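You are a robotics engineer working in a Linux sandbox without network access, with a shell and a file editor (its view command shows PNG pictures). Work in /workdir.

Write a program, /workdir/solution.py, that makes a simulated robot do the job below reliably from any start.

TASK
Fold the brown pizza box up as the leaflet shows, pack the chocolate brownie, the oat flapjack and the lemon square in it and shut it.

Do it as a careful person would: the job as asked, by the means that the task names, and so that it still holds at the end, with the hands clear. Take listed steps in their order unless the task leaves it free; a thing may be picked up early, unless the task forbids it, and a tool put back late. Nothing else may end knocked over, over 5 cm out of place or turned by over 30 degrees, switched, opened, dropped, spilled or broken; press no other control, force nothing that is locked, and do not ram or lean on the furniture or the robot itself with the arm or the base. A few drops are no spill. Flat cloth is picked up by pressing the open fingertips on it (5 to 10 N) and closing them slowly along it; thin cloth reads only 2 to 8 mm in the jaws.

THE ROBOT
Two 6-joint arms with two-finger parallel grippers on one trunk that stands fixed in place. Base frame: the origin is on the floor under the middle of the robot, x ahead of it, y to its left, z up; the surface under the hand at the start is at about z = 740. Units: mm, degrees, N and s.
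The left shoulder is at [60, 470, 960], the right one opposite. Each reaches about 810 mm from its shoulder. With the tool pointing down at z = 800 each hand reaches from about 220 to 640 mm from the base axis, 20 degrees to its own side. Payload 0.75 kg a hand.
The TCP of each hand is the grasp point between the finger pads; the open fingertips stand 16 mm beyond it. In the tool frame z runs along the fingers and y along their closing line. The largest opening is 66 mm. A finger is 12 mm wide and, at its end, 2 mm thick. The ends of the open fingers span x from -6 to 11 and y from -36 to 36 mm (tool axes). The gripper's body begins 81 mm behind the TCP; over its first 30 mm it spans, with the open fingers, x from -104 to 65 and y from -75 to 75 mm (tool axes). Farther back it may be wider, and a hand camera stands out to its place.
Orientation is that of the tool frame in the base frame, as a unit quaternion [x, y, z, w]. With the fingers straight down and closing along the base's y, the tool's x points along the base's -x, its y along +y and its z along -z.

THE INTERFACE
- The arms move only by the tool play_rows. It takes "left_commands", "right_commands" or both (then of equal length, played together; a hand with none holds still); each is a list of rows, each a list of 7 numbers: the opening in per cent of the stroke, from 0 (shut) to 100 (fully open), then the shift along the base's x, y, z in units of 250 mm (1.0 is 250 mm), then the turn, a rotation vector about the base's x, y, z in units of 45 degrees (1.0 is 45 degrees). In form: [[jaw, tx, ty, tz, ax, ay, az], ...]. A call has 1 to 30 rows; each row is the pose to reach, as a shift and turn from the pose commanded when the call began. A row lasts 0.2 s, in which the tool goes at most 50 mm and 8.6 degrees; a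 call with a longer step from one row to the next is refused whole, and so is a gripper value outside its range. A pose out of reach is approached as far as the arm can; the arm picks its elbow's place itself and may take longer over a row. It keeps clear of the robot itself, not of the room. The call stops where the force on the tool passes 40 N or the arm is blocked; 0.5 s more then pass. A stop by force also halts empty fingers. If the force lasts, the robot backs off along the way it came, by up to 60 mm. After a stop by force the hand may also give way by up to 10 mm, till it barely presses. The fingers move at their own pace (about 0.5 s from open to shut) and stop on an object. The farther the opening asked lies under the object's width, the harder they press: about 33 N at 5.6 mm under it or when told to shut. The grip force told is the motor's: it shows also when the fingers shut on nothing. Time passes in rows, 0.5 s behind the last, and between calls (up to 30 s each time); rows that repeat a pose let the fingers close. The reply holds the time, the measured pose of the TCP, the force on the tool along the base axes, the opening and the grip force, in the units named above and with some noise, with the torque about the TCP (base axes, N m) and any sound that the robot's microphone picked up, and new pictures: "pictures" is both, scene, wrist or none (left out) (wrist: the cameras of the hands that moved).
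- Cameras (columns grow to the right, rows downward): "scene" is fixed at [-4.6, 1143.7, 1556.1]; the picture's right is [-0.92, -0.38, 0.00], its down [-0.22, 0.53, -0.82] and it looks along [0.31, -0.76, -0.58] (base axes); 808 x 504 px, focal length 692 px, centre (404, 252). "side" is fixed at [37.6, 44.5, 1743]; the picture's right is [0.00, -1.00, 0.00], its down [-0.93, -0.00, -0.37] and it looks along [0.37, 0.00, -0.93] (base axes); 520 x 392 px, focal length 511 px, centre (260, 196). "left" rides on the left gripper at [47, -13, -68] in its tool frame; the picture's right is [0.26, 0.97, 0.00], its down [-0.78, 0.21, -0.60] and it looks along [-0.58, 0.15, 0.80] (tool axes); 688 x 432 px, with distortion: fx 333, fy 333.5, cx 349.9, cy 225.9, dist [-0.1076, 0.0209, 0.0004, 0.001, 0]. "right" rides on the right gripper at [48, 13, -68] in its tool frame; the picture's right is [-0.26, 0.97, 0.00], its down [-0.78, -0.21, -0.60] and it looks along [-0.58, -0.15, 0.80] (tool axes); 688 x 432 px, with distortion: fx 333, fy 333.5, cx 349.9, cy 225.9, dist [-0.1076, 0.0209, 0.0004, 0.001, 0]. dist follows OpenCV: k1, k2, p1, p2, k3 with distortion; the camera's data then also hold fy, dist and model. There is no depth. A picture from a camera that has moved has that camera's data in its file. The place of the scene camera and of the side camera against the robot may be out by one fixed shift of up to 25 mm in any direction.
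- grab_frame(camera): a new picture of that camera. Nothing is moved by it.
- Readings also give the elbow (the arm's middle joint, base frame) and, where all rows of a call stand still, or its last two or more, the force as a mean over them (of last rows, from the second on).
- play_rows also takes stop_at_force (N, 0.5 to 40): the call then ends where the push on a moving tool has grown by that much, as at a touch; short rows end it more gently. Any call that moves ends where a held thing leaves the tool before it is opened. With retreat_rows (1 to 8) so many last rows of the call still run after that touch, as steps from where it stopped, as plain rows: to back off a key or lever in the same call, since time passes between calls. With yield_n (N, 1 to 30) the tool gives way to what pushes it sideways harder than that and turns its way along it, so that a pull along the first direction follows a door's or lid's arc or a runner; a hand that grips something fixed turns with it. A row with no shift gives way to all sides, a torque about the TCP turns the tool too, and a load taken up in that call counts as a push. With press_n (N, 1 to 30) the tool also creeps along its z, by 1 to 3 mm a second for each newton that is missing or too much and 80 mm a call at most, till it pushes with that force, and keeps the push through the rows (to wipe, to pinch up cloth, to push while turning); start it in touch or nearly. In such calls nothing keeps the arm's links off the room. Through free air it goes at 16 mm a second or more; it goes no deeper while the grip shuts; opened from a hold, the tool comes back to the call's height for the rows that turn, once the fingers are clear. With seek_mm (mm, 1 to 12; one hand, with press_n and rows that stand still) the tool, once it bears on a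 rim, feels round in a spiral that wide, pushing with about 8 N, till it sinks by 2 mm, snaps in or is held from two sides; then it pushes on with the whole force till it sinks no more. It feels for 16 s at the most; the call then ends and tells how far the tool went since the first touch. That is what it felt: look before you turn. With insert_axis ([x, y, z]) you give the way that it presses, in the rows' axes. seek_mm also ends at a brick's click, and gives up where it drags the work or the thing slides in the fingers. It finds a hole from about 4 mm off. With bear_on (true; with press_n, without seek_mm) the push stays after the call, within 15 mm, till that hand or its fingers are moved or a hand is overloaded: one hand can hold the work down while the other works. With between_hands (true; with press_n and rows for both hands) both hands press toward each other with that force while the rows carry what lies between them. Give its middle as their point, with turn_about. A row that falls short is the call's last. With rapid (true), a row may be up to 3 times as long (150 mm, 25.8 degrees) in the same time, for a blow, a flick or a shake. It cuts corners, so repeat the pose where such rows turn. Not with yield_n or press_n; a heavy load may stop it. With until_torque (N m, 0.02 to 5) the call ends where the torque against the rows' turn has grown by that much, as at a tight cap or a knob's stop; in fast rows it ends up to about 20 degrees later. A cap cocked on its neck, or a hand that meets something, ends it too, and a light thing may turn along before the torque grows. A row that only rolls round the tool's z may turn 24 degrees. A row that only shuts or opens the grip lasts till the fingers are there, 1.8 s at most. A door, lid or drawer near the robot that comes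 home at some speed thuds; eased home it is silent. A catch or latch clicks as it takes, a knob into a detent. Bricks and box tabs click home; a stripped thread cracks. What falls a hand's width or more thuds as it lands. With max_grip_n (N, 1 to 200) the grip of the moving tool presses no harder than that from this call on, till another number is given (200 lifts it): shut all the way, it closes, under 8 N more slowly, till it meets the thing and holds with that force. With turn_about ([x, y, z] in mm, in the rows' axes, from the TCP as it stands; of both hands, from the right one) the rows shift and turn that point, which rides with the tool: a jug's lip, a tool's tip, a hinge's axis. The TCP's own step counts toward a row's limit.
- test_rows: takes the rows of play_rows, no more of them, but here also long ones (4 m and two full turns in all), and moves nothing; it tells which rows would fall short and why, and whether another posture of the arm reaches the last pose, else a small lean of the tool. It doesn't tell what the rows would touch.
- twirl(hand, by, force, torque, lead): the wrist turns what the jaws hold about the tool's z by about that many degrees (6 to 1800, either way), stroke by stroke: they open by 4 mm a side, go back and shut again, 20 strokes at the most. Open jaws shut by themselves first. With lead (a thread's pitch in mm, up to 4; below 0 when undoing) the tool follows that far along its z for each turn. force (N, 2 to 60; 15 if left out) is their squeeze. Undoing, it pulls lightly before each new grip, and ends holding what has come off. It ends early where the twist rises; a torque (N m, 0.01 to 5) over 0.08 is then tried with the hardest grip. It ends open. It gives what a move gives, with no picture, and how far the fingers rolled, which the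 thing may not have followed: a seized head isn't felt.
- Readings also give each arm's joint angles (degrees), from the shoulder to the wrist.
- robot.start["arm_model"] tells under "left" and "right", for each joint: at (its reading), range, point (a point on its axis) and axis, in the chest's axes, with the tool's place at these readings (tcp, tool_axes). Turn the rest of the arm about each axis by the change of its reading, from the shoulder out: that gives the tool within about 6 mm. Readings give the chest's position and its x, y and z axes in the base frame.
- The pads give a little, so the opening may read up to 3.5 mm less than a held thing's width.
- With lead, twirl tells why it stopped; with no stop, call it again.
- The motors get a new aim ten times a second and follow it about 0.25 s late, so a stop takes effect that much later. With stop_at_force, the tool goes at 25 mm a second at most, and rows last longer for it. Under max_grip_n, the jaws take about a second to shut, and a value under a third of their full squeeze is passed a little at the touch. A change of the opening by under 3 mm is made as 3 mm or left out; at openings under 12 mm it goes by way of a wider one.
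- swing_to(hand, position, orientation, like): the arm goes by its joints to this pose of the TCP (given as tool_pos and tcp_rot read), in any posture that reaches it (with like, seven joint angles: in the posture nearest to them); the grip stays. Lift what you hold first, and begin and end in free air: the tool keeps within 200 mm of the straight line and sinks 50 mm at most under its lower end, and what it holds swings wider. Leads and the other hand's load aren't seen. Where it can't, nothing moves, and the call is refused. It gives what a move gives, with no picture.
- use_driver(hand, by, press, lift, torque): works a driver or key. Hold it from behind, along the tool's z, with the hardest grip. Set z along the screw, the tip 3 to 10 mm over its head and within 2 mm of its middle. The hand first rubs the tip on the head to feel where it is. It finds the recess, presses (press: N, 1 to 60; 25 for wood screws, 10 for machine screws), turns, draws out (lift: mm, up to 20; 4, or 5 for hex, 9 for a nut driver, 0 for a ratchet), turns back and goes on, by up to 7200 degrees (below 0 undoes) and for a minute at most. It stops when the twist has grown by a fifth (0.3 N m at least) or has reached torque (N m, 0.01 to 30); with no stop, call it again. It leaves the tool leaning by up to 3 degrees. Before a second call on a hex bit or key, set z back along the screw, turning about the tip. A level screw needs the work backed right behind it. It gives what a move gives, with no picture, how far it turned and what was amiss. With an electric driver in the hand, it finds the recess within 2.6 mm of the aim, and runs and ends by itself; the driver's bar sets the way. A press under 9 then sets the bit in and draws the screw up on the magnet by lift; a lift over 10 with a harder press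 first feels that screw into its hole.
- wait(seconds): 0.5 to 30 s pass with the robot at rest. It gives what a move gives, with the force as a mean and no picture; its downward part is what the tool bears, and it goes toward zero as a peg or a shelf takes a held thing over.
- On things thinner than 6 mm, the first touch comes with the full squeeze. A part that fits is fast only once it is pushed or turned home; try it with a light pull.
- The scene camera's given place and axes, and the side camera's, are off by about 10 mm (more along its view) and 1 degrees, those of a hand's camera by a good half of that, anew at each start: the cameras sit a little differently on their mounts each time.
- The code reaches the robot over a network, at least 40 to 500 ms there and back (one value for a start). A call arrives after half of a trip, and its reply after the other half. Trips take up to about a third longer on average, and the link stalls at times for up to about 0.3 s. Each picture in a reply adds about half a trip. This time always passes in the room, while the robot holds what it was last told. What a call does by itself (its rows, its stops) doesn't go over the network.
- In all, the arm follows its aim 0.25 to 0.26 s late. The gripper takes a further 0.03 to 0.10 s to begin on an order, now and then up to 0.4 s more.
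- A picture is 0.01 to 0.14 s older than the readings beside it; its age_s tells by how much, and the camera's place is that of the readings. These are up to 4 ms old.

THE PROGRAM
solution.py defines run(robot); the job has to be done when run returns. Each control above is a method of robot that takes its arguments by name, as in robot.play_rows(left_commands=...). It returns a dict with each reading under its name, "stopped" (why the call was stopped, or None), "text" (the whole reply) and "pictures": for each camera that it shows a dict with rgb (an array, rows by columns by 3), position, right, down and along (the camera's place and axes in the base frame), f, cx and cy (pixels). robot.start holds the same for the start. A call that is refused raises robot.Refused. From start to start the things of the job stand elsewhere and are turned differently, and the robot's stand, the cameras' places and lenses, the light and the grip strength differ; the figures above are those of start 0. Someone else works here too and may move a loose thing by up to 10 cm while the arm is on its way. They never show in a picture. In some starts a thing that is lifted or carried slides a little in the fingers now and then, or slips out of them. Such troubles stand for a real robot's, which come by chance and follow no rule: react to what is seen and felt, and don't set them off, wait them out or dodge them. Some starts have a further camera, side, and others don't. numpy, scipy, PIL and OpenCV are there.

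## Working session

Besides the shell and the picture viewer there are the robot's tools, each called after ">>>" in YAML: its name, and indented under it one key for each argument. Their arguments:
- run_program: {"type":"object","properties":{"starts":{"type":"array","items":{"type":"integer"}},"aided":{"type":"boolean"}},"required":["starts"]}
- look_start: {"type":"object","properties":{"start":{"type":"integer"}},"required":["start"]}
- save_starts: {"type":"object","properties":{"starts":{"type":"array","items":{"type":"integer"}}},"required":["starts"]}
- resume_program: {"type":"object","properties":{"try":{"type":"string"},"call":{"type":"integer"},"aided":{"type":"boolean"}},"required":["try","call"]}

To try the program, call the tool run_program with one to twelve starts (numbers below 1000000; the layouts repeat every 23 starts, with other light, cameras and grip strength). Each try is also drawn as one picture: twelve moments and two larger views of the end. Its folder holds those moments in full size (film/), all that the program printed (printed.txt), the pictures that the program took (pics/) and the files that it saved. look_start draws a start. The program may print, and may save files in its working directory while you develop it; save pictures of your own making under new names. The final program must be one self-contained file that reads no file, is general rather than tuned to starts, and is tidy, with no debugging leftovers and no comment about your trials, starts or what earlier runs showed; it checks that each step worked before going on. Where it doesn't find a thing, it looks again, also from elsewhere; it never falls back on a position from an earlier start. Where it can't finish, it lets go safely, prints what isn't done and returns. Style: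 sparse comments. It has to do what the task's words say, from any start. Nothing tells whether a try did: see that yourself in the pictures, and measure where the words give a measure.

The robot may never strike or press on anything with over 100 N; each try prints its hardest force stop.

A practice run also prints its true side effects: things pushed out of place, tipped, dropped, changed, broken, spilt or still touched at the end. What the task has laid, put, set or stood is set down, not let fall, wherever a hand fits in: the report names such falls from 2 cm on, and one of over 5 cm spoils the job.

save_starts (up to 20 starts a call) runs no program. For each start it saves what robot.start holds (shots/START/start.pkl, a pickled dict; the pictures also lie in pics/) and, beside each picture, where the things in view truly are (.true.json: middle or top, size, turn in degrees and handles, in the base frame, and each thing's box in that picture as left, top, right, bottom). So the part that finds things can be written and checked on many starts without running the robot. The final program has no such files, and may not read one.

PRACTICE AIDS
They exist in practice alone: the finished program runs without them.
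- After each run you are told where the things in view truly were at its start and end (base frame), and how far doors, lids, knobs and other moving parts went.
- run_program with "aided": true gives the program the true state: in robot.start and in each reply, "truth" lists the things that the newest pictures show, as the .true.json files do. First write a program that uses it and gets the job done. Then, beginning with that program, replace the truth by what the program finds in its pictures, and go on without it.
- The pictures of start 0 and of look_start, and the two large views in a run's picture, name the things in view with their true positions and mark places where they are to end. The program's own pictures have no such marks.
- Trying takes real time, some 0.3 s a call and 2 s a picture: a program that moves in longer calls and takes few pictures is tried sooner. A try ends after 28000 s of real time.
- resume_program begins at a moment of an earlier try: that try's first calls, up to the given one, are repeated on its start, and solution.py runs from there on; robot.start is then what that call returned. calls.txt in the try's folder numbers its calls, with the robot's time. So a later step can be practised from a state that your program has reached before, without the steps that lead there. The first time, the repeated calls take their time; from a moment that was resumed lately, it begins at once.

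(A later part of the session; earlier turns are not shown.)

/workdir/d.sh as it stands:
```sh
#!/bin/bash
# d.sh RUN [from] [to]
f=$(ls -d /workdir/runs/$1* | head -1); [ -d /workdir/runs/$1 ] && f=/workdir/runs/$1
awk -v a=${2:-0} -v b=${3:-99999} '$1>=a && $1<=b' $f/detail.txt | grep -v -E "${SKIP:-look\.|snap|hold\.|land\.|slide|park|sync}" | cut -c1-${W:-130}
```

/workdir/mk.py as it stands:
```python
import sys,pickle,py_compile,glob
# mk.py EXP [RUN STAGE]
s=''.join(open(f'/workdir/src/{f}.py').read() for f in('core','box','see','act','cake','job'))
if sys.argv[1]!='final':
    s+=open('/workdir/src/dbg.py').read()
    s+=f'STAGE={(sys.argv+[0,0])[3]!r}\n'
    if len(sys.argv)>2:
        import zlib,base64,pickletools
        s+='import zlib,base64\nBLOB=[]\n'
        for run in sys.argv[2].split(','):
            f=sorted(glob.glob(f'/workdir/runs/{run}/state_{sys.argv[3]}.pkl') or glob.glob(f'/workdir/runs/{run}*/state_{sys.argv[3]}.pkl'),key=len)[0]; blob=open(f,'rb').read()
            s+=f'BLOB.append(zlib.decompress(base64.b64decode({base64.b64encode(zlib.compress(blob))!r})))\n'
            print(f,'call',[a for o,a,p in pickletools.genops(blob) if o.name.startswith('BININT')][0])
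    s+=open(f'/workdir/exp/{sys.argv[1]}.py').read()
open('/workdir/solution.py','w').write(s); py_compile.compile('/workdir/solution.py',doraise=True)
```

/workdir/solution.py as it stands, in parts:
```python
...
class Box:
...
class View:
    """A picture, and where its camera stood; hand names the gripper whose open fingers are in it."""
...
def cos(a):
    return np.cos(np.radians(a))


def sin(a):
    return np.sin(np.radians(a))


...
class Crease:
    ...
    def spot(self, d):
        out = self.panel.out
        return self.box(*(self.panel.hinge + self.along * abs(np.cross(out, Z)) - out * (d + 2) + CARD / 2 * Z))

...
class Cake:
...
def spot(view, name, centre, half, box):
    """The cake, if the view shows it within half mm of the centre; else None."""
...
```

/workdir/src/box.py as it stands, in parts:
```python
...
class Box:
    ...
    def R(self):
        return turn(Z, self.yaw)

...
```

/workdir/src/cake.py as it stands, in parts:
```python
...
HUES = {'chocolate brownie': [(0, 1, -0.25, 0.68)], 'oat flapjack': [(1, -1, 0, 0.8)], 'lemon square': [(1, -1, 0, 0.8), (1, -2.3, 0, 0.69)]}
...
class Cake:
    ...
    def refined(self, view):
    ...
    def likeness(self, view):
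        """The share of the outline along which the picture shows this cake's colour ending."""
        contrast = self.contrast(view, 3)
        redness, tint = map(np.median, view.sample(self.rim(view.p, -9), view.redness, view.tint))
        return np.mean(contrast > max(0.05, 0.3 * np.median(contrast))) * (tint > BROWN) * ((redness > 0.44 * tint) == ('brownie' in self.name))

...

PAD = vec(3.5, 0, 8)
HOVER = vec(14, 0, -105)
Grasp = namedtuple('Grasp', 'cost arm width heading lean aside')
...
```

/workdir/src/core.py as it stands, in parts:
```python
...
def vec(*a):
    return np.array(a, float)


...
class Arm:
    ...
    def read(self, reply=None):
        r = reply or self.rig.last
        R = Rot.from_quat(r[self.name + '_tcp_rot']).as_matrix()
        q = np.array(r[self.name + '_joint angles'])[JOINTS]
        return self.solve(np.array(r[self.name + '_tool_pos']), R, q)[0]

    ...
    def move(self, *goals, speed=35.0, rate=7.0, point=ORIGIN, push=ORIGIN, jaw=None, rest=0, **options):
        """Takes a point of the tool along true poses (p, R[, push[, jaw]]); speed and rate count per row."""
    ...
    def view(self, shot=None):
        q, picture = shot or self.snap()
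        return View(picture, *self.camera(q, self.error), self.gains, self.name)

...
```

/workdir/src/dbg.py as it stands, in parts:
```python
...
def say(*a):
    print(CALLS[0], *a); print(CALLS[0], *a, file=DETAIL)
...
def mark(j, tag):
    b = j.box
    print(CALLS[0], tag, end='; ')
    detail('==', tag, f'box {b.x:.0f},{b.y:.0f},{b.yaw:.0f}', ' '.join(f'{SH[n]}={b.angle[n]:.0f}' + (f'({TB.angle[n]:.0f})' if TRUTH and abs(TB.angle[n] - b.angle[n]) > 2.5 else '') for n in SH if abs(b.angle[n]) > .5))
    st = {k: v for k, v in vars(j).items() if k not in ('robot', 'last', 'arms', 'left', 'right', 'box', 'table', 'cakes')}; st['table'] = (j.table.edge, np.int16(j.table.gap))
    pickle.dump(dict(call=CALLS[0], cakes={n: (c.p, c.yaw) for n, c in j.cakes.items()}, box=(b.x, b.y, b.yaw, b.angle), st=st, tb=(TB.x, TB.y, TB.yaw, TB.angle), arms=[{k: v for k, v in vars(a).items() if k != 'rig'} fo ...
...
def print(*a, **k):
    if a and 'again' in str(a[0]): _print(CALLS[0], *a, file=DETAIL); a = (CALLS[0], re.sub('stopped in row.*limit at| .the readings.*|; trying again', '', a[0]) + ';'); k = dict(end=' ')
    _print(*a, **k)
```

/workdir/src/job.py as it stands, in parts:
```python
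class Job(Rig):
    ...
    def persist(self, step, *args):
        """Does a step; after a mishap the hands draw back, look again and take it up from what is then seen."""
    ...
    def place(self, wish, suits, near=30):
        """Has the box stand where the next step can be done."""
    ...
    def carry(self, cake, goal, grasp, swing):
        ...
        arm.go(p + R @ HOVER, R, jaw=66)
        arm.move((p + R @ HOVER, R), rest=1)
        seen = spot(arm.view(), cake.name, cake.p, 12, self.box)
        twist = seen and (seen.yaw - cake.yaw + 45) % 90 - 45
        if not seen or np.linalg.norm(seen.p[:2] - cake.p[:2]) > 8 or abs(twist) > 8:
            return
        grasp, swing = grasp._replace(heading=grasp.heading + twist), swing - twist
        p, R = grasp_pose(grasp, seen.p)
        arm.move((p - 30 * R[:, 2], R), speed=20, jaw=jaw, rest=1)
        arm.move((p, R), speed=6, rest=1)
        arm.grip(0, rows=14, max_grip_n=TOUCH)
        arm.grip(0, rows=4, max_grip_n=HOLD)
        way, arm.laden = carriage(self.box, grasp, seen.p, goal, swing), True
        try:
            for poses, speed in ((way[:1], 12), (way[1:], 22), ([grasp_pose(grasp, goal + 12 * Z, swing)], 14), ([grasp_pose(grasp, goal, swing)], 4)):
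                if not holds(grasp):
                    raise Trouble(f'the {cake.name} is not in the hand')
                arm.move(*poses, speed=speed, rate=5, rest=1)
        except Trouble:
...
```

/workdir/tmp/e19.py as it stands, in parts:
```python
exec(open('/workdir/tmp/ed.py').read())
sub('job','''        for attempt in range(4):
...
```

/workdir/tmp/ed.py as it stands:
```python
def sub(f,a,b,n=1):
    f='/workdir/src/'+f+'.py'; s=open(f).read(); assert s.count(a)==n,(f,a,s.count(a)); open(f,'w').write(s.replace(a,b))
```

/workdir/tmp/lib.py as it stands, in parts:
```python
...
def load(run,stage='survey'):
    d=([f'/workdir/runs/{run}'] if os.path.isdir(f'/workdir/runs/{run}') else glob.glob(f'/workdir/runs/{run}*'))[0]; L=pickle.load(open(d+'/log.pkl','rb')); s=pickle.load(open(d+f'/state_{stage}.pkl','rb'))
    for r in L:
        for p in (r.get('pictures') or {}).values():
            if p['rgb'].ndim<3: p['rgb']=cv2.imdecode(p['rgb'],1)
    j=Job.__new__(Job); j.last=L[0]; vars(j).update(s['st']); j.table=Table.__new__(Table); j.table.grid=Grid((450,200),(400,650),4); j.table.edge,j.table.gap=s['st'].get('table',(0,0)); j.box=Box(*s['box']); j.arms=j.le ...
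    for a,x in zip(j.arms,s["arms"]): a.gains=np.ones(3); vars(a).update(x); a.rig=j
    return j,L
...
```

View /workdir/tmp/v.png

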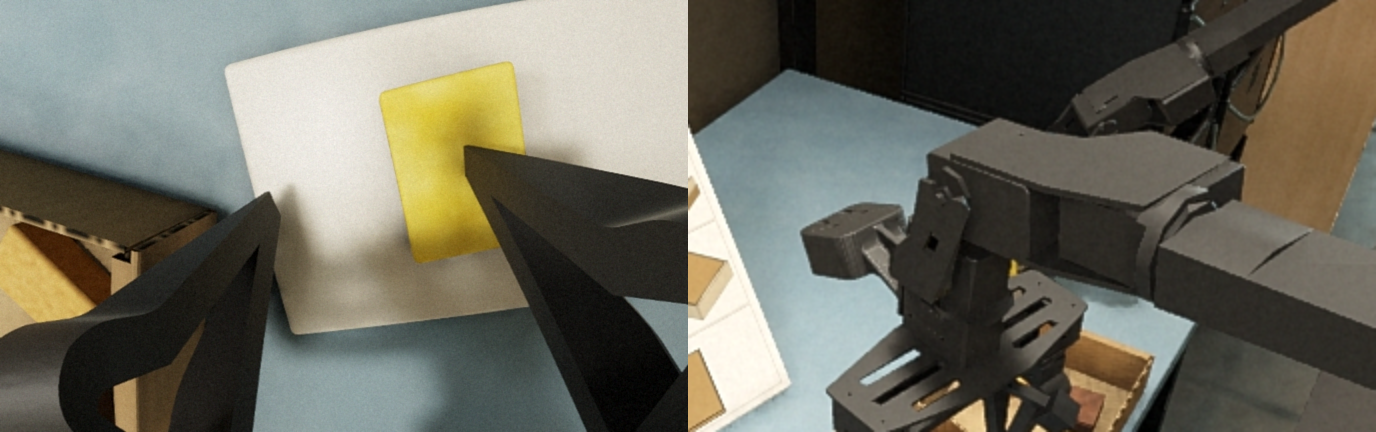

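```bash
cd /workdir && cat tmp/ed.py; cat tmp/lib.py | head -40; python3 - <<'E'
exec(open('tmp/ed.py').read())
sub('cake','''PAD = vec(3.5, 0, 8)
''','''def remains(view, cake):
    """Whether a close view, in the gripper's shade, still shows the cake at its place."""
    for a, b, c, _ in HUES[cake.name]:
        view.hue = a * view.tint + b * view.redness + c * view.light
        found = cake.refined(view)
        if np.linalg.norm(found.p - cake.p) < 8 and found.likeness(view) > 0.55:
            return True
    return False


PAD = vec(3.5, 0, 8)
''')
sub('job','''        arm.move((p - 30 * R[:, 2], R), speed=20, jaw=jaw, rest=1)
        arm.move((p, R), speed=6, rest=1)
''','''        arm.move((p - 30 * R[:, 2], R), speed=20, rest=1)
        if not remains(arm.view(), seen):
            arm.move((p + R @ HOVER, R), speed=20)
            return
        arm.move((p - 30 * R[:, 2], R), jaw=jaw)
        arm.move((p, R), speed=6, rest=1)
''')
E
cat > exp/c.py <<'E'
STEPS='survey sides ears front_wall wall_top double_wall lid_edges back_wall pack'.split()
VERBOSE[0]=0
_remains=remains; CLOSE=[]
def remains(view, cake):
    r=_remains(view,cake); f=cake.refined(view); t=TRUTH[cake.name]
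    say('close',cake.name.split()[1],r,round(f.likeness(view),2),(f.p-cake.p)[:2],'true',(vec(*t['centre'])-cake.p)[:2])
    CLOSE.append((CALLS[0],cake.name,cake.p,cake.yaw,view.p,view.R,STATE['job'].right.gains,STATE['job'].left.gains,t['centre'],t['yaw']))
    pickle.dump(CLOSE,open('close.pkl','wb'))
    return r
@guard
def run(j):
    for s in STEPS[STEPS.index(STAGE)+1 if STAGE in STEPS else 0:]: j.persist(getattr(j,s)); mark(j,s)
E
python3 mk.py c
```

```text
def sub(f,a,b,n=1):
    f='/workdir/src/'+f+'.py'; s=open(f).read(); assert s.count(a)==n,(f,a,s.count(a)); open(f,'w').write(s.replace(a,b))
import sys,pickle,time,glob,os; sys.path.insert(0,'/workdir/dev')
for f in('core','box','see','act','cake','job'):
    if os.path.exists(f'/workdir/src/{f}.py'): exec(compile(open(f'/workdir/src/{f}.py').read(),f,'exec'))
import util
np.set_printoptions(suppress=True,precision=2,linewidth=200)
def draw(view,box,reach=3):
    im=np.ascontiguousarray(view.rgb[...,::-1].astype(np.uint8)); e=view.edges(box,reach)
    for (u,v),f,s,fr in zip(view.project(e.points),e.found,e.shown,e.free):
        cv2.circle(im,(int(u*8),int(v*8)),10,(0,255,0) if f and fr else (255,255,0) if f else (0,0,255) if s else (255,0,255),-1,cv2.LINE_AA,3)
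    return im
def sheet(ims,cols=3,w=430,out='/workdir/tmp/m.png'):
    ims=[cv2.resize(i,(w,int(w*.63)),interpolation=cv2.INTER_AREA) for i in ims]; ims+=[ims[0]*0]*(-len(ims)%cols)
    cv2.imwrite(out,np.vstack([np.hstack(ims[i:i+cols]) for i in range(0,len(ims),cols)]))
class Fake: pass
def load(run,stage='survey'):
    d=([f'/workdir/runs/{run}'] if os.path.isdir(f'/workdir/runs/{run}') else glob.glob(f'/workdir/runs/{run}*'))[0]; L=pickle.load(open(d+'/log.pkl','rb')); s=pickle.load(open(d+f'/state_{stage}.pkl','rb'))
    for r in L:
        for p in (r.get('pictures') or {}).values():
            if p['rgb'].ndim<3: p['rgb']=cv2.imdecode(p['rgb'],1)
    j=Job.__new__(Job); j.last=L[0]; vars(j).update(s['st']); j.table=Table.__new__(Table); j.table.grid=Grid((450,200),(400,650),4); j.table.edge,j.table.gap=s['st'].get('table',(0,0)); j.box=Box(*s['box']); j.arms=j.left,j.right=Arm.__new__(Arm),Arm.__new__(Arm)
    for a,x in zip(j.arms,s["arms"]): a.gains=np.ones(3); vars(a).update(x); a.rig=j
    return j,L
LAY=[(359,222,-12),(517,308,-8),(450,213,-1),(434,145,12),(476,266,30),(446,151,-17),(495,248,20),(518,336,-17),(377,170,-36),(468,246,-13),(382,184,-19),(459,170,35),(505,173,-2),(450,52,17),(393,93,12),(392,124,0),(361,100,-25),(465,60,-6),(453,99,31),(477,100,9),(355,76,-19),(489,234,-3),(308,284,18)]
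EDGE=[206,318,270,273,314,308,298,218,209,279,193,266,209,310,257,254,234,266,321,308,199,260,154]
def fake(s):
    r=Fake(); r.start=pickle.load(open(f'/workdir/shots/{s}/start.pkl','rb')); return Job(r)
import json
def things(s):
    T={}
    for f in glob.glob(f'/workdir/shots/{s}/**/*.true.json',recursive=True):
        d=json.load(open(f)); d=d if isinstance(d,list) else d.get('things',d)
        for x in d: T[x['name']]=x
    return T
def world(s):
    j=fake(s); T=things(s)
    j.cakes={n:Cake(n,vec(*T[n]['centre'][:2],748),T[n]['yaw']) for n in CAKES}
    f=j.cakes['oat flapjack']; t=j.table=Table.__new__(Table); t.grid=g=Grid((450,200),(400,650),4); t.edge=EDGE[s]
    board=f.p+np.array([(a*55,b*125,0) for a in(-1,1) for b in(-1,1)])@turn(Z,f.yaw+4).T
    free=1-cv2.dilate(g.cover([board]),np.ones((3,3))); free[(g.points[...,0]>630)&(g.points[...,1]>20)&(g.points[...,1]<450)]=0
    t.gap=4*(cv2.distanceTransform(free,cv2.DIST_L2,5)-cv2.distanceTransform(1-free,cv2.DIST_L2,5))
```

>>> run_program:
  starts: [118,120,124,125,126,130]
  aided: true

```text
start 118: the program ran to its end; ended at 1985 s after 728 calls; force stops 1, the hardest at 40 N; side effects: none; picture: runs/116_start118/film.png
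truly, at the start (base frame, mm): brown pizza box middle [434.0, 145.0, 741.0], turned 12.0 degrees; chocolate brownie middle [422.0, -262.0, 758.0], turned -18.0 degrees; brown pizza box inside top [433.0, 146.0, 743.0], turned 12.0 degrees; oat flapjack middle [454.0, -188.0, 757.0], turned -28.0 degrees; lemon square middle [486.0, -115.0, 757.0], turned -21.0 degrees; white serving board middle [454.0, -188.0, 744.0], turned -24.0 degrees; brown pizza box left side middle [328.0, 123.0, 741.0], turned to 0.0 degrees (shut 90.0, open 0.0); brown pizza box left front ear middle [351.0, 10.0, 741.0], turned to -0.0 degrees (shut 90.0, open 0.0); brown pizza box left back ear middle [305.0, 233.0, 741.0], turned to 0.0 degrees (shut 90.0, open 0.0); brown pizza box inner wall middle [467.0, -20.0, 741.0], turned to 0.0 degrees (shut 90.0, open 0.0); brown pizza box wall top middle [462.0, 7.0, 741.0], turned to -0.0 degrees (shut 90.0, open 0.0); brown pizza box front wall middle [456.0, 34.0, 741.0], turned to -0.0 degrees (shut 90.0, open 0.0); brown pizza box back wall middle [411.0, 256.0, 741.0], turned to -0.0 degrees (shut 90.0, open 0.0); brown pizza box left lid wing middle [293.0, 345.0, 741.0], turned to 0.0 degrees (shut 90.0, open 0.0); brown pizza box right side middle [540.0, 166.0, 741.0], turned to 0.0 degrees (shut 90.0, open 0.0); brown pizza box lid middle [389.0, 361.0, 741.0], turned to 0.0 degrees (shut 90.0, open 0.0)
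truly, at the end (base frame, mm): brown pizza box middle [368.0, 48.0, 741.0], turned 0.0 degrees; chocolate brownie middle [346.0, 12.0, 753.0], turned 13.0 degrees; brown pizza box inside top [368.0, 50.0, 743.0], turned 0.0 degrees; oat flapjack middle [332.0, 82.0, 752.0], turned -104.0 degrees; lemon square middle [402.0, 50.0, 752.0], turned 71.0 degrees; brown pizza box left back ear middle [311.0, 134.0, 766.0], turned to 90.2 degrees (shut 90.0, open 0.0); brown pizza box left side middle [284.0, 48.0, 766.0], turned to 89.3 degrees (shut 90.0, open 0.0); brown pizza box wall top middle [368.0, -38.0, 790.0], turned to 90.4 degrees (shut 90.0, open 0.0); brown pizza box left lid wing middle [290.0, 228.0, 843.0], turned to 94.1 degrees (shut 90.0, open 0.0); brown pizza box back wall middle [368.0, 155.0, 757.0], turned to 40.6 degrees (shut 90.0, open 0.0); brown pizza box right back ear middle [425.0, 133.0, 766.0], turned to 90.0 degrees (shut 90.0, open 0.0); brown pizza box lid middle [368.0, 238.0, 827.0], turned to -0.2 degrees (shut 90.0, open 0.0); brown pizza box inner wall middle [368.0, -34.0, 766.0], turned to 88.8 degrees (shut 90.0, open 0.0); brown pizza box left front ear middle [313.0, -38.0, 766.0], turned to 89.6 degrees (shut 90.0, open 0.0); brown pizza box right side middle [452.0, 48.0, 766.0], turned to 89.3 degrees (shut 90.0, open 0.0); brown pizza box front wall middle [368.0, -41.0, 766.0], turned to 89.4 degrees (shut 90.0, open 0.0)
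truly, parts that move: brown pizza box left side turns from 90 (shut) to 0 (open) degrees: 0 at the start, 0 to 140.8 on the way, 89.3 at the end; brown pizza box left front ear turns from 90 (shut) to 0 (open) degrees: -0 at the start, -9.8 to 155.7 on the way, 89.6 at the end; brown pizza box left back ear turns from 90 (shut) to 0 (open) degrees: 0 at the start, -10 to 156.1 on the way, 90.2 at the end; brown pizza box inner wall turns from 90 (shut) to 0 (open) degrees: 0 at the start, 0 to 109.4 on the way, 88.8 at the end; brown pizza box wall top turns from 90 (shut) to 0 (open) degrees: -0 at the start, -0.3 to 96.5 on the way, 90.4 at the end; brown pizza box front wall turns from 90 (shut) to 0 (open) degrees: -0 at the start, -1.3 to 90.5 on the way, 89.4 at the end; brown pizza box back wall turns from 90 (shut) to 0 (open) degrees: -0 at the start, -0.6 to 90.5 on the way, 40.6 at the end; brown pizza box left lid wing turns from 90 (shut) to 0 (open) degrees: 0 at the start, 0 to 156.8 on the way, 94.1 at the end
68 survey; 223 sides; 270 ears; 310 front_wall; 322 wall_top; 376 double_wall; 578 lid_edges; 613 back_wall; 643 close brownie True 1.0 [-0.2 -0. ] true [-2.9 -1.3]
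675 close flapjack True 1.0 [-0.   0.1] true [-2.5 -1.7]
707 close square True 1.0 [-0.1  0.3] true [-1.8 -2. ]
728 pack;

start 120: the program ran to its end; ended at 1986 s after 801 calls; force stops 1, the hardest at 40 N; side effects: none; picture: runs/116_start120/film.png
truly, at the start (base frame, mm): brown pizza box middle [446.0, 151.0, 741.0], turned -17.0 degrees; chocolate brownie middle [581.0, -244.0, 758.0], turned 31.0 degrees; brown pizza box inside top [446.0, 153.0, 743.0], turned -17.0 degrees; oat flapjack middle [547.0, -172.0, 757.0], turned 21.0 degrees; lemon square middle [513.0, -99.0, 757.0], turned 28.0 degrees; brown pizza box left side middle [343.0, 184.0, 741.0], turned to 0.0 degrees (shut 90.0, open 0.0); brown pizza box left front ear middle [308.0, 74.0, 741.0], turned to -0.0 degrees (shut 90.0, open 0.0); brown pizza box inner wall middle [396.0, -9.0, 741.0], turned to 0.0 degrees (shut 90.0, open 0.0); brown pizza box front wall middle [412.0, 43.0, 741.0], turned to -0.0 degrees (shut 90.0, open 0.0); brown pizza box left back ear middle [376.0, 291.0, 741.0], turned to 0.0 degrees (shut 90.0, open 0.0); brown pizza box wall top middle [404.0, 17.0, 741.0], turned to -0.0 degrees (shut 90.0, open 0.0); brown pizza box back wall middle [480.0, 259.0, 741.0], turned to -0.0 degrees (shut 90.0, open 0.0); white serving board middle [547.0, -172.0, 744.0], turned 25.0 degrees; brown pizza box right front ear middle [514.0, 9.0, 741.0], turned to -0.0 degrees (shut 90.0, open 0.0); brown pizza box right side middle [549.0, 119.0, 741.0], turned to 0.0 degrees (shut 90.0, open 0.0); brown pizza box left lid wing middle [419.0, 395.0, 741.0], turned to 0.0 degrees (shut 90.0, open 0.0)
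truly, at the end (base frame, mm): brown pizza box middle [401.0, 48.0, 741.0], turned 1.0 degrees; chocolate brownie middle [363.0, 31.0, 753.0], turned 7.0 degrees; brown pizza box inside top [401.0, 50.0, 743.0], turned 1.0 degrees; oat flapjack middle [433.0, 19.0, 752.0], turned 58.0 degrees; lemon square middle [397.0, 90.0, 752.0], turned 48.0 degrees; brown pizza box left lid wing middle [321.0, 229.0, 842.0], turned to 92.2 degrees (shut 90.0, open 0.0); brown pizza box left back ear middle [343.0, 134.0, 766.0], turned to 90.2 degrees (shut 90.0, open 0.0); brown pizza box left side middle [317.0, 48.0, 766.0], turned to 89.4 degrees (shut 90.0, open 0.0); brown pizza box lid middle [400.0, 239.0, 826.0], turned to -0.5 degrees (shut 90.0, open 0.0); brown pizza box back wall middle [400.0, 156.0, 757.0], turned to 39.9 degrees (shut 90.0, open 0.0); brown pizza box right back ear middle [458.0, 135.0, 766.0], turned to 90.0 degrees (shut 90.0, open 0.0); brown pizza box right lid wing middle [476.0, 231.0, 842.0], turned to 98.8 degrees (shut 90.0, open 0.0); brown pizza box lid flap middle [399.0, 302.0, 898.0], turned to 57.7 degrees (shut 90.0, open 0.0); brown pizza box wall top middle [402.0, -38.0, 790.0], turned to 90.4 degrees (shut 90.0, open 0.0); brown pizza box left front ear middle [347.0, -38.0, 766.0], turned to 89.6 degrees (shut 90.0, open 0.0); brown pizza box inner wall middle [402.0, -34.0, 766.0], turned to 88.7 degrees (shut 90.0, open 0.0)
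truly, parts that move: brown pizza box left side turns from 90 (shut) to 0 (open) degrees: 0 at the start, 0 to 147.4 on the way, 89.4 at the end; brown pizza box left front ear turns from 90 (shut) to 0 (open) degrees: -0 at the start, -27.3 to 155.6 on the way, 89.6 at the end; brown pizza box inner wall turns from 90 (shut) to 0 (open) degrees: 0 at the start, -0.2 to 107.8 on the way, 88.7 at the end; brown pizza box front wall turns from 90 (shut) to 0 (open) degrees: -0 at the start, -1.7 to 90.5 on the way, 89.4 at the end; brown pizza box left back ear turns from 90 (shut) to 0 (open) degrees: 0 at the start, -27.8 to 156.2 on the way, 90.2 at the end; brown pizza box wall top turns from 90 (shut) to 0 (open) degrees: -0 at the start, -0.3 to 98.9 on the way, 90.4 at the end; brown pizza box back wall turns from 90 (shut) to 0 (open) degrees: -0 at the start, -0.3 to 90.5 on the way, 39.9 at the end; brown pizza box right front ear turns from 90 (shut) to 0 (open) degrees: -0 at the start, -26.8 to 152.3 on the way, 89.6 at the end
68 survey; 190 sides; 240 ears; 320 front_wall; 332 wall_top; 368 the right hand was stopped:  40 N; 454 double_wall; 634 lid_edges; 679 back_wall; 715 close brownie True 1.0 [ 0.2 -0.1] true [3.7 7.7]
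747 close flapjack True 1.0 [-0.3  0.1] true [3.2 7.2]
779 close square True 1.0 [0.1 0.3] true [1.9 8.3]
801 pack;

start 124: the program ran to its end; ended at 2053 s after 762 calls; force stops 1, the hardest at 40 N; side effects: none; picture: runs/116_start124/film.png
truly, at the start (base frame, mm): brown pizza box middle [468.0, 246.0, 741.0], turned -13.0 degrees; chocolate brownie middle [461.0, -99.0, 758.0], turned -126.0 degrees; brown pizza box inside top [468.0, 248.0, 743.0], turned -13.0 degrees; oat flapjack middle [521.0, -152.0, 757.0], turned -136.0 degrees; lemon square middle [580.0, -206.0, 757.0], turned -129.0 degrees; brown pizza box front wall middle [443.0, 136.0, 741.0], turned to -0.0 degrees (shut 90.0, open 0.0); brown pizza box left front ear middle [337.0, 158.0, 741.0], turned to -0.0 degrees (shut 90.0, open 0.0); brown pizza box wall top middle [437.0, 109.0, 741.0], turned to -0.0 degrees (shut 90.0, open 0.0); brown pizza box left side middle [362.0, 270.0, 741.0], turned to 0.0 degrees (shut 90.0, open 0.0); brown pizza box inner wall middle [431.0, 83.0, 741.0], turned to 0.0 degrees (shut 90.0, open 0.0); brown pizza box right front ear middle [548.0, 110.0, 741.0], turned to -0.0 degrees (shut 90.0, open 0.0); brown pizza box right side middle [573.0, 222.0, 741.0], turned to 0.0 degrees (shut 90.0, open 0.0); brown pizza box back wall middle [493.0, 357.0, 741.0], turned to -0.0 degrees (shut 90.0, open 0.0); brown pizza box left back ear middle [388.0, 380.0, 741.0], turned to 0.0 degrees (shut 90.0, open 0.0); brown pizza box right back ear middle [598.0, 332.0, 741.0], turned to 0.0 degrees (shut 90.0, open 0.0); leaflet middle [753.0, 208.0, 873.0], turned -96.0 degrees
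truly, at the end (base frame, mm): brown pizza box middle [374.0, 57.0, 741.0], turned 10.0 degrees; chocolate brownie middle [360.0, 20.0, 753.0], turned -110.0 degrees; brown pizza box inside top [374.0, 58.0, 743.0], turned 10.0 degrees; oat flapjack middle [332.0, 86.0, 752.0], turned -92.0 degrees; lemon square middle [402.0, 84.0, 752.0], turned -97.0 degrees; brown pizza box left lid wing middle [264.0, 222.0, 842.0], turned to 91.6 degrees (shut 90.0, open 0.0); brown pizza box left back ear middle [302.0, 131.0, 766.0], turned to 90.2 degrees (shut 90.0, open 0.0); brown pizza box lid middle [340.0, 245.0, 826.0], turned to -0.6 degrees (shut 90.0, open 0.0); brown pizza box back wall middle [355.0, 163.0, 757.0], turned to 39.9 degrees (shut 90.0, open 0.0); brown pizza box left side middle [291.0, 42.0, 766.0], turned to 89.2 degrees (shut 90.0, open 0.0); brown pizza box right back ear middle [415.0, 151.0, 766.0], turned to 90.0 degrees (shut 90.0, open 0.0); brown pizza box right lid wing middle [418.0, 249.0, 842.0], turned to 97.0 degrees (shut 90.0, open 0.0); brown pizza box right side middle [457.0, 72.0, 766.0], turned to 89.3 degrees (shut 90.0, open 0.0); brown pizza box wall top middle [389.0, -28.0, 790.0], turned to 90.6 degrees (shut 90.0, open 0.0); brown pizza box lid flap middle [330.0, 305.0, 898.0], turned to 62.6 degrees (shut 90.0, open 0.0); brown pizza box inner wall middle [388.0, -24.0, 766.0], turned to 88.6 degrees (shut 90.0, open 0.0)
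truly, parts that move: brown pizza box front wall turns from 90 (shut) to 0 (open) degrees: -0 at the start, -1.8 to 90.6 on the way, 89.4 at the end; brown pizza box left front ear turns from 90 (shut) to 0 (open) degrees: -0 at the start, -17.5 to 155.7 on the way, 89.6 at the end; brown pizza box wall top turns from 90 (shut) to 0 (open) degrees: -0 at the start, -0.3 to 97.3 on the way, 90.6 at the end; brown pizza box left side turns from 90 (shut) to 0 (open) degrees: 0 at the start, 0 to 143.9 on the way, 89.2 at the end; brown pizza box inner wall turns from 90 (shut) to 0 (open) degrees: 0 at the start, -1 to 107.6 on the way, 88.6 at the end; brown pizza box right front ear turns from 90 (shut) to 0 (open) degrees: -0 at the start, -16.4 to 151.9 on the way, 89.6 at the end; brown pizza box right side turns from 90 (shut) to 0 (open) degrees: 0 at the start, 0 to 143.5 on the way, 89.3 at the end; brown pizza box back wall turns from 90 (shut) to 0 (open) degrees: -0 at the start, -0.6 to 90.5 on the way, 39.9 at the end
68 survey; 195 sides; 243 ears; 324 front_wall; 336 wall_top; 390 double_wall; 612 lid_edges; 647 back_wall; 677 close brownie True 1.0 [-0.  -0.2] true [ 4.6 -2.2]
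709 close flapjack True 1.0 [-0.5 -0.1] true [ 4.5 -1.6]
741 close square True 1.0 [ 0.2 -0.3] true [ 3.8 -2.4]
762 pack;

start 125: the program ran to its end; ended at 2081 s after 727 calls; force stops 1, the hardest at 40 N; side effects: none; picture: runs/116_start125/film.png
truly, at the start (base frame, mm): brown pizza box middle [382.0, 184.0, 741.0], turned -19.0 degrees; chocolate brownie middle [324.0, -297.0, 758.0], turned -24.0 degrees; brown pizza box inside top [383.0, 186.0, 743.0], turned -19.0 degrees; oat flapjack middle [364.0, -227.0, 757.0], turned -34.0 degrees; lemon square middle [403.0, -158.0, 757.0], turned -27.0 degrees; brown pizza box wall top middle [336.0, 52.0, 741.0], turned to -0.0 degrees (shut 90.0, open 0.0); brown pizza box inner wall middle [328.0, 26.0, 741.0], turned to 0.0 degrees (shut 90.0, open 0.0); brown pizza box front wall middle [345.0, 77.0, 741.0], turned to -0.0 degrees (shut 90.0, open 0.0); brown pizza box left front ear middle [243.0, 111.0, 741.0], turned to -0.0 degrees (shut 90.0, open 0.0); white serving board middle [364.0, -227.0, 744.0], turned -30.0 degrees; brown pizza box left side middle [280.0, 220.0, 741.0], turned to 0.0 degrees (shut 90.0, open 0.0); brown pizza box right front ear middle [447.0, 41.0, 741.0], turned to -0.0 degrees (shut 90.0, open 0.0); brown pizza box right side middle [485.0, 149.0, 741.0], turned to 0.0 degrees (shut 90.0, open 0.0); brown pizza box back wall middle [419.0, 292.0, 741.0], turned to -0.0 degrees (shut 90.0, open 0.0); brown pizza box left back ear middle [317.0, 326.0, 741.0], turned to 0.0 degrees (shut 90.0, open 0.0); brown pizza box right back ear middle [521.0, 256.0, 741.0], turned to 0.0 degrees (shut 90.0, open 0.0)
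truly, at the end (base frame, mm): brown pizza box middle [371.0, 7.0, 741.0], turned 0.0 degrees; chocolate brownie middle [350.0, -28.0, 753.0], turned -1.0 degrees; brown pizza box inside top [371.0, 9.0, 743.0], turned 0.0 degrees; oat flapjack middle [336.0, 42.0, 752.0], turned -72.0 degrees; lemon square middle [406.0, 26.0, 752.0], turned 0.0 degrees; brown pizza box left back ear middle [314.0, 93.0, 766.0], turned to 90.0 degrees (shut 90.0, open 0.0); brown pizza box left lid wing middle [294.0, 189.0, 842.0], turned to 96.7 degrees (shut 90.0, open 0.0); brown pizza box left side middle [286.0, 7.0, 766.0], turned to 89.4 degrees (shut 90.0, open 0.0); brown pizza box back wall middle [371.0, 115.0, 757.0], turned to 39.8 degrees (shut 90.0, open 0.0); brown pizza box lid middle [371.0, 198.0, 825.0], turned to -0.7 degrees (shut 90.0, open 0.0); brown pizza box right back ear middle [428.0, 93.0, 766.0], turned to 90.0 degrees (shut 90.0, open 0.0); brown pizza box wall top middle [370.0, -79.0, 790.0], turned to 90.5 degrees (shut 90.0, open 0.0); brown pizza box right lid wing middle [449.0, 189.0, 842.0], turned to 94.1 degrees (shut 90.0, open 0.0); brown pizza box right side middle [455.0, 7.0, 766.0], turned to 89.3 degrees (shut 90.0, open 0.0); brown pizza box inner wall middle [370.0, -75.0, 766.0], turned to 88.7 degrees (shut 90.0, open 0.0); brown pizza box left front ear middle [315.0, -79.0, 766.0], turned to 89.6 degrees (shut 90.0, open 0.0)
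truly, parts that move: brown pizza box wall top turns from 90 (shut) to 0 (open) degrees: -0 at the start, -0.3 to 98.6 on the way, 90.5 at the end; brown pizza box inner wall turns from 90 (shut) to 0 (open) degrees: 0 at the start, 0 to 105.6 on the way, 88.7 at the end; brown pizza box front wall turns from 90 (shut) to 0 (open) degrees: -0 at the start, -2.7 to 90.5 on the way, 89.4 at the end; brown pizza box left front ear turns from 90 (shut) to 0 (open) degrees: -0 at the start, -27.8 to 153.9 on the way, 89.6 at the end; brown pizza box left side turns from 90 (shut) to 0 (open) degrees: 0 at the start, 0 to 147.9 on the way, 89.4 at the end; brown pizza box right front ear turns from 90 (shut) to 0 (open) degrees: -0 at the start, -12 to 150.8 on the way, 89.6 at the end; brown pizza box right side turns from 90 (shut) to 0 (open) degrees: 0 at the start, 0 to 141.9 on the way, 89.3 at the end; brown pizza box back wall turns from 90 (shut) to 0 (open) degrees: -0 at the start, -0.6 to 90.5 on the way, 39.8 at the end
68 survey; 188 sides; 236 ears; 293 front_wall; 305 wall_top; 337 the right hand was stopped:  40 N; 368 double_wall; 572 lid_edges; 607 back_wall; 640 close brownie True 1.0 [-0.2 -0.4] true [-3.9 -3.6]
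672 close flapjack True 1.0 [0.1 0.1] true [-2.8 -3.9]
705 close square True 1.0 [ 0.5 -0.3] true [-2.9 -3.7]
727 pack;

start 126: the program ran to its end; ended at 1916 s after 743 calls; force stops 0; side effects: none; picture: runs/116_start126/film.png
truly, at the start (base frame, mm): brown pizza box middle [459.0, 170.0, 741.0], turned 35.0 degrees; chocolate brownie middle [592.0, -168.0, 758.0], turned 67.0 degrees; brown pizza box inside top [458.0, 171.0, 743.0], turned 35.0 degrees; oat flapjack middle [522.0, -130.0, 757.0], turned 57.0 degrees; lemon square middle [452.0, -91.0, 757.0], turned 64.0 degrees; brown pizza box back wall middle [394.0, 263.0, 741.0], turned to -0.0 degrees (shut 90.0, open 0.0); brown pizza box right back ear middle [483.0, 324.0, 741.0], turned to 0.0 degrees (shut 90.0, open 0.0); brown pizza box right side middle [548.0, 232.0, 741.0], turned to 0.0 degrees (shut 90.0, open 0.0); brown pizza box left back ear middle [306.0, 200.0, 741.0], turned to 0.0 degrees (shut 90.0, open 0.0); brown pizza box lid middle [332.0, 351.0, 741.0], turned to 0.0 degrees (shut 90.0, open 0.0); brown pizza box left side middle [371.0, 108.0, 741.0], turned to 0.0 degrees (shut 90.0, open 0.0); brown pizza box right lid wing middle [411.0, 410.0, 741.0], turned to 0.0 degrees (shut 90.0, open 0.0); brown pizza box left lid wing middle [250.0, 297.0, 741.0], turned to 0.0 degrees (shut 90.0, open 0.0); brown pizza box front wall middle [525.0, 77.0, 741.0], turned to -0.0 degrees (shut 90.0, open 0.0); brown pizza box right front ear middle [614.0, 138.0, 741.0], turned to -0.0 degrees (shut 90.0, open 0.0); brown pizza box wall top middle [540.0, 55.0, 741.0], turned to -0.0 degrees (shut 90.0, open 0.0)
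truly, at the end (base frame, mm): brown pizza box middle [366.0, 80.0, 741.0], turned 1.0 degrees; chocolate brownie middle [342.0, 123.0, 753.0], turned 87.0 degrees; brown pizza box inside top [366.0, 81.0, 743.0], turned 1.0 degrees; oat flapjack middle [331.0, 48.0, 752.0], turned 83.0 degrees; lemon square middle [399.0, 41.0, 752.0], turned 74.0 degrees; brown pizza box wall top middle [366.0, -6.0, 790.0], turned to 90.4 degrees (shut 90.0, open 0.0); brown pizza box left side middle [281.0, 79.0, 766.0], turned to 89.3 degrees (shut 90.0, open 0.0); brown pizza box inner wall middle [366.0, -2.0, 766.0], turned to 88.8 degrees (shut 90.0, open 0.0); brown pizza box left front ear middle [311.0, -7.0, 766.0], turned to 89.6 degrees (shut 90.0, open 0.0); brown pizza box front wall middle [366.0, -10.0, 766.0], turned to 89.4 degrees (shut 90.0, open 0.0); brown pizza box left back ear middle [308.0, 165.0, 766.0], turned to 90.0 degrees (shut 90.0, open 0.0); brown pizza box right front ear middle [421.0, -6.0, 766.0], turned to 89.6 degrees (shut 90.0, open 0.0); brown pizza box right side middle [450.0, 80.0, 766.0], turned to 89.3 degrees (shut 90.0, open 0.0); brown pizza box right back ear middle [422.0, 166.0, 766.0], turned to 90.0 degrees (shut 90.0, open 0.0); brown pizza box back wall middle [365.0, 187.0, 757.0], turned to 40.0 degrees (shut 90.0, open 0.0); brown pizza box left lid wing middle [287.0, 260.0, 842.0], turned to 96.5 degrees (shut 90.0, open 0.0)
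truly, parts that move: brown pizza box back wall turns from 90 (shut) to 0 (open) degrees: -0 at the start, -0.6 to 90.5 on the way, 40 at the end; brown pizza box right back ear turns from 90 (shut) to 0 (open) degrees: 0 at the start, -7.8 to 155.2 on the way, 90 at the end; brown pizza box right side turns from 90 (shut) to 0 (open) degrees: 0 at the start, 0 to 139.8 on the way, 89.3 at the end; brown pizza box left back ear turns from 90 (shut) to 0 (open) degrees: 0 at the start, -25.1 to 155.9 on the way, 90 at the end; brown pizza box lid turns from 90 (shut) to 0 (open) degrees: 0 at the start, -0.8 to 8.7 on the way, -0.3 at the end; brown pizza box left side turns from 90 (shut) to 0 (open) degrees: 0 at the start, 0 to 146.6 on the way, 89.3 at the end; brown pizza box right lid wing turns from 90 (shut) to 0 (open) degrees: 0 at the start, 0 to 163.7 on the way, 98 at the end; brown pizza box left lid wing turns from 90 (shut) to 0 (open) degrees: 0 at the start, 0 to 161.3 on the way, 96.5 at the end
68 survey; 212 sides; 261 ears; 331 front_wall; 343 wall_top; 399 double_wall; 593 lid_edges; 628 back_wall; 658 close brownie True 0.94 [-0.9 -0.6] true [-1.8  2. ]
690 close flapjack True 1.0 [0.  0.1] true [-2.8 -0.3]
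722 close square True 1.0 [0.3 0.3] true [-2.8  0.2]
743 pack;

start 130: the program ran to its end; ended at 2070 s after 835 calls; force stops 1, the hardest at 40 N; side effects: none; picture: runs/116_start130/film.png
truly, at the start (base frame, mm): brown pizza box middle [392.0, 124.0, 741.0], turned 0.0 degrees; chocolate brownie middle [357.0, -226.0, 758.0], turned -130.0 degrees; brown pizza box inside top [392.0, 126.0, 743.0], turned 0.0 degrees; oat flapjack middle [413.0, -284.0, 757.0], turned -140.0 degrees; lemon square middle [468.0, -342.0, 757.0], turned -133.0 degrees; brown pizza box left side middle [284.0, 125.0, 741.0], turned to 0.0 degrees (shut 90.0, open 0.0); brown pizza box left front ear middle [283.0, 10.0, 741.0], turned to -0.0 degrees (shut 90.0, open 0.0); brown pizza box front wall middle [391.0, 11.0, 741.0], turned to -0.0 degrees (shut 90.0, open 0.0); brown pizza box wall top middle [391.0, -17.0, 741.0], turned to -0.0 degrees (shut 90.0, open 0.0); brown pizza box left back ear middle [285.0, 237.0, 741.0], turned to 0.0 degrees (shut 90.0, open 0.0); brown pizza box back wall middle [392.0, 237.0, 741.0], turned to -0.0 degrees (shut 90.0, open 0.0); brown pizza box inner wall middle [391.0, -44.0, 741.0], turned to 0.0 degrees (shut 90.0, open 0.0); white serving board middle [413.0, -284.0, 744.0], turned -136.0 degrees; brown pizza box right side middle [500.0, 123.0, 741.0], turned to 0.0 degrees (shut 90.0, open 0.0); brown pizza box right front ear middle [499.0, 8.0, 741.0], turned to -0.0 degrees (shut 90.0, open 0.0); brown pizza box right back ear middle [500.0, 236.0, 741.0], turned to 0.0 degrees (shut 90.0, open 0.0)
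truly, at the end (base frame, mm): brown pizza box middle [374.0, 3.0, 741.0], turned 1.0 degrees; chocolate brownie middle [417.0, -13.0, 753.0], turned -178.0 degrees; brown pizza box inside top [374.0, 5.0, 743.0], turned 1.0 degrees; oat flapjack middle [340.0, -26.0, 752.0], turned -110.0 degrees; lemon square middle [372.0, 44.0, 752.0], turned -106.0 degrees; brown pizza box left lid wing middle [294.0, 184.0, 842.0], turned to 96.8 degrees (shut 90.0, open 0.0); brown pizza box left back ear middle [316.0, 88.0, 766.0], turned to 90.0 degrees (shut 90.0, open 0.0); brown pizza box lid middle [372.0, 194.0, 826.0], turned to -0.6 degrees (shut 90.0, open 0.0); brown pizza box left side middle [290.0, 2.0, 766.0], turned to 89.6 degrees (shut 90.0, open 0.0); brown pizza box back wall middle [373.0, 111.0, 757.0], turned to 40.0 degrees (shut 90.0, open 0.0); brown pizza box right back ear middle [430.0, 90.0, 766.0], turned to 89.6 degrees (shut 90.0, open 0.0); brown pizza box right lid wing middle [449.0, 186.0, 842.0], turned to 98.2 degrees (shut 90.0, open 0.0); brown pizza box lid flap middle [371.0, 254.0, 898.0], turned to 63.6 degrees (shut 90.0, open 0.0); brown pizza box wall top middle [375.0, -83.0, 790.0], turned to 90.4 degrees (shut 90.0, open 0.0); brown pizza box left front ear middle [320.0, -83.0, 766.0], turned to 89.6 degrees (shut 90.0, open 0.0); brown pizza box right side middle [459.0, 4.0, 766.0], turned to 89.3 degrees (shut 90.0, open 0.0)
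truly, parts that move: brown pizza box left side turns from 90 (shut) to 0 (open) degrees: 0 at the start, 0 to 144.1 on the way, 89.6 at the end; brown pizza box left front ear turns from 90 (shut) to 0 (open) degrees: -0 at the start, -18 to 155.5 on the way, 89.6 at the end; brown pizza box front wall turns from 90 (shut) to 0 (open) degrees: -0 at the start, -3 to 90.6 on the way, 89.4 at the end; brown pizza box wall top turns from 90 (shut) to 0 (open) degrees: -0 at the start, -0.3 to 102.5 on the way, 90.4 at the end; brown pizza box left back ear turns from 90 (shut) to 0 (open) degrees: 0 at the start, -18.3 to 155.6 on the way, 90 at the end; brown pizza box back wall turns from 90 (shut) to 0 (open) degrees: -0 at the start, -0.4 to 90.5 on the way, 40 at the end; brown pizza box inner wall turns from 90 (shut) to 0 (open) degrees: 0 at the start, -1 to 110.1 on the way, 88.8 at the end; brown pizza box right side turns from 90 (shut) to 0 (open) degrees: 0 at the start, 0 to 142.4 on the way, 89.3 at the end
68 survey; 208 sides; 258 ears; 344 front_wall; 356 wall_top; 426 the right hand was stopped:  40 N; 456 double_wall; 678 lid_edges; 713 back_wall; 749 close brownie True 1.0 [-0.5  0. ] true [4.2 3.2]
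781 close flapjack True 1.0 [-0.8 -0.2] true [5.5 3. ]
813 close square True 1.0 [-0.6 -0.5] true [5.5 3.3]
834 pack;
```

```bash
cd /workdir && cp tmp/solution_111.py solution.py; cat > tmp/cl.py <<'E'
exec(open('/workdir/tmp/lib.py').read())
res={}
for d in sorted(glob.glob('/workdir/runs/116_*')):
    L={r['n']:r for r in pickle.load(open(d+'/log.pkl','rb'))}
    for n,name,p,yaw,vp,vR,gr,gl,tc,ty in pickle.load(open(d+'/close.pkl','rb')):
        (hand,pic),=L[n]['pictures'].items(); pic=dict(pic,rgb=cv2.imdecode(pic['rgb'],1))
        v=View(pic,vp,vR,gr if hand=='right' else gl,hand)
        res.setdefault('spot',[]).append(bool(spot(v,name,p,12,Box(2000,0,0))))
        for off in (0,4,6,9,12,16,24,40):
            for a in range(0,360,60):
                res.setdefault(off,[]).append(remains(v,Cake(name,p+off*vec(cos(a),sin(a),0),yaw)))
for k in res: print(k,np.mean(res[k]).round(2))
E
python3 tmp/cl.py; for x in "120 352 369" "125 322 338" "130 410 427"; do set -- $x; echo == $1; SKIP='snap|park|sync|gaze' W=150 ./d.sh 116_start$1 $2 $3; done
```

```text
== 120
352 double_wall.roll.move r[ -3 -81  43] F[-12  -8   3] w44/0 T 401,136,10 FW=79 WT=76 IW=23
353 double_wall.roll.move r[ -3 -81  39] F[ -9 -10   6] w41/0 LS=90 RS=90 WT=82 IW=32 RFE=90
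354 double_wall.roll.move r[ -2 -79  31] F[-8 -8  6] w39/1 LS=92 FW=85 WT=81 IW=50
355 double_wall.roll.move r[ -5 -77  21] F[ -8 -10   4] w30/1 FW=88 WT=97 IW=49 LFE=90
356 double_wall.roll.move r[ -4 -81  19] F[-11 -13   8] w22/6 T 401,137,10 IW=61
357 double_wall.roll.move r[ -3 -81  19] F[11 15 -1] w21/18 WT=96 IW=64
358 double_wall.roll.move r[ -1 -78  11] F[ 7 10  6] w26/9 LS=91 FW=90 WT=97 IW=60
359 double_wall.roll.move r[ -1 -81  11] F[11 14 -2] w20/18 FW=89 WT=84 IW=80
360 double_wall.roll.move r[ -1 -82  10] F[ -8 -10  23] w19/15 WT=81 IW=86
361 double_wall.roll.move r[ -1 -80  18] F[-7 -8  0] w24/2 LS=89 RS=89 WT=85 IW=73
362 double_wall.roll.move r[ -1 -82  18] F[ 5 10  5] w17/18 FW=90 WT=79 IW=87 LFE=90
363 double_wall.roll.move r[  0 -81  17] F[-1  0 29] w18/18 T 402,137,10 IW=88
364 double_wall.roll.move r[  1 -81  21] F[-12 -15   0] w22/2 FW=89 WT=85 IW=74 LFE=90
365 double_wall.roll.move r[  2 -82  21] F[6 9 5] w18/18 FW=90 WT=81 IW=82 LFE=91
366 double_wall.roll.move r[  2 -81  19] F[-6 -5 31] w18/18 IW=84
367 double_wall.roll.move r[  0 -80  21] F[ 0 -1  1] w24/1 T 402,138,11 FW=88 WT=83 IW=74 LFE=90
367 STOP double_wall.roll.move r[  0 -80  21] F[ 0 -1  1] w24/1 stopped in row 8 (left hand): the force on the tool passed its limit at 40 N (the read
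368 roll.move.restore l[ 1 25  4] F[ 1 -2 20] w0/0 T 401,140,11 IW=77
368 the right hand was stopped: stopped in row 8 (left hand): the force on the tool passed its limit at 40 N (the readings are from after the stop); t
369 retire.withdraw.move l[ 2 24  6] F[-1  0 -7] w0/0 T 401,139,11 IW=74
== 125
322 double_wall.roll.move r[ -5 -90  49] F[-8 -6  3] w44/1 FW=68 WT=66
323 double_wall.roll.move r[ -5 -83  51] F[-10  -9   3] w44/1 FW=79 WT=58
324 double_wall.roll.move r[ -5 -82  51] F[-12  -9   4] w44/1 FW=82 IW=23
325 double_wall.roll.move r[ -3 -80  44] F[-9 -8  4] w44/1 WT=70 IW=26
326 double_wall.roll.move r[ -3 -81  35] F[-8 -9  5] w41/0 LS=90 RS=90 WT=83 IW=35
327 double_wall.roll.move r[ -3 -82  27] F[-6 -8  4] w38/0 FW=88 WT=90 IW=47 LFE=90
328 double_wall.roll.move r[ -5 -78  20] F[ -9 -11   5] w31/4 WT=97 IW=48
329 double_wall.roll.move r[ -4 -82  19] F[-7 -7 10] w22/6 FW=89 IW=62
330 double_wall.roll.move r[ -4 -82  19] F[ 7 10  0] w20/23 WT=92 IW=68
331 double_wall.roll.move r[  0 -80  13] F[1 4 8] w24/4 T 402,126,10 FW=90 WT=94 IW=64
332 double_wall.roll.move r[  0 -82  13] F[12 14 -2] w18/19 LS=89 RS=89 FW=89 WT=81 IW=85
333 double_wall.roll.move r[  1 -85  13] F[-14 -16  28] w14/19 FW=90 WT=72 IW=100 RFE=90
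334 double_wall.roll.move r[ -1 -80  16] F[-7 -9  0] w23/2 FW=89 WT=77 IW=82
335 double_wall.roll.move r[  0 -84  16] F[-1  1  4] w13/22 T 403,126,10 FW=90 WT=70 IW=103 LFE=91 RFE=91
336 double_wall.roll.move r[  0 -86  16] F[-7 -8 -1] w8/27 WT=75 IW=106 LFE=90 RFE=90
336 STOP double_wall.roll.move r[  0 -86  16] F[-7 -8 -1] w8/27 stopped in row 8 (right hand): the force on the tool passed its limit at 40 N (the rea
337 roll.move.restore l[ 2 25  3] F[ 1  0 18] w0/21
337 the right hand was stopped: stopped in row 8 (right hand): the force on the tool passed its limit at 40 N (the readings are from after the stop); 
338 retire.withdraw.move l[ 6 23  7] F[ 1  2 -4] w0/21
== 130
410 double_wall.roll.go r[  -1 -174   93] F[-7 -4  2] w44/0
411 double_wall.roll.move r[  -2 -140   41] F[-7 -5  4] w44/0
412 double_wall.roll.move r[  -1 -108   38] F[-10  -6   4] w44/0 FW=59 WT=64
413 double_wall.roll.move r[ -5 -92  47] F[-9 -7  3] w44/1 FW=62 WT=61
414 double_wall.roll.move r[ -5 -83  51] F[-11  -8   2] w44/1 FW=77
415 double_wall.roll.move r[ -4 -82  51] F[-11  -9   4] w44/0 FW=80
416 double_wall.roll.move r[ -2 -82  42] F[-8 -6  3] w44/0 FW=72 WT=64
417 double_wall.roll.move r[ -2 -81  38] F[-11 -11   6] w41/0 LS=90 RS=90 FW=75 IW=57 RFE=91
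418 double_wall.roll.move r[ -2 -80  31] F[-8 -9  6] w38/1 LS=91 RS=91 FW=83 WT=61 IW=74 RFE=89
419 double_wall.roll.move r[ -5 -78  17] F[3 4 3] w30/0 FW=88 WT=84 IW=68
420 double_wall.roll.move r[ -5 -80  17] F[-3 -1  7] w21/9 LS=89 RS=89 FW=90 WT=89 IW=72
421 double_wall.roll.move r[ -4 -82  17] F[10 13  0] w18/21 WT=78 IW=87
422 double_wall.roll.move r[ -2 -80  11] F[-7 -8  5] w23/1 FW=88 WT=85 IW=78
423 double_wall.roll.move r[ -1 -86  11] F[ 3  6 -1] w8/30 T 407,138,13 FW=90 WT=70 IW=110
424 double_wall.roll.move r[ -1 -86  11] F[-14 -15  27] w8/30
425 double_wall.roll.move r[ -2 -86   4] F[-3 -2  2] w17/0 WT=80 IW=99
425 STOP double_wall.roll.move r[ -2 -86   4] F[-3 -2  2] w17/0 stopped in row 2 (right hand): the force on the tool passed its limit at 40 N (the rea
425 !! ['roll', 'move'] heard: click, click
426 roll.move.restore l[ 2 25  3] F[ 4 -2 19] w0/1
426 the right hand was stopped: stopped in row 2 (right hand): the force on the tool passed its limit at 40 N (the readings are from after the stop); 
427 retire.withdraw.move l[ 5 21  7] F[-1  0 -6] w0/0Traceback (most recent call last):
  File "/workdir/tmp/cl.py", line 4, in <module>
    L={r['n']:r for r in pickle.load(open(d+'/log.pkl','rb'))}
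       ~^^^^^
KeyError: 'n'
```

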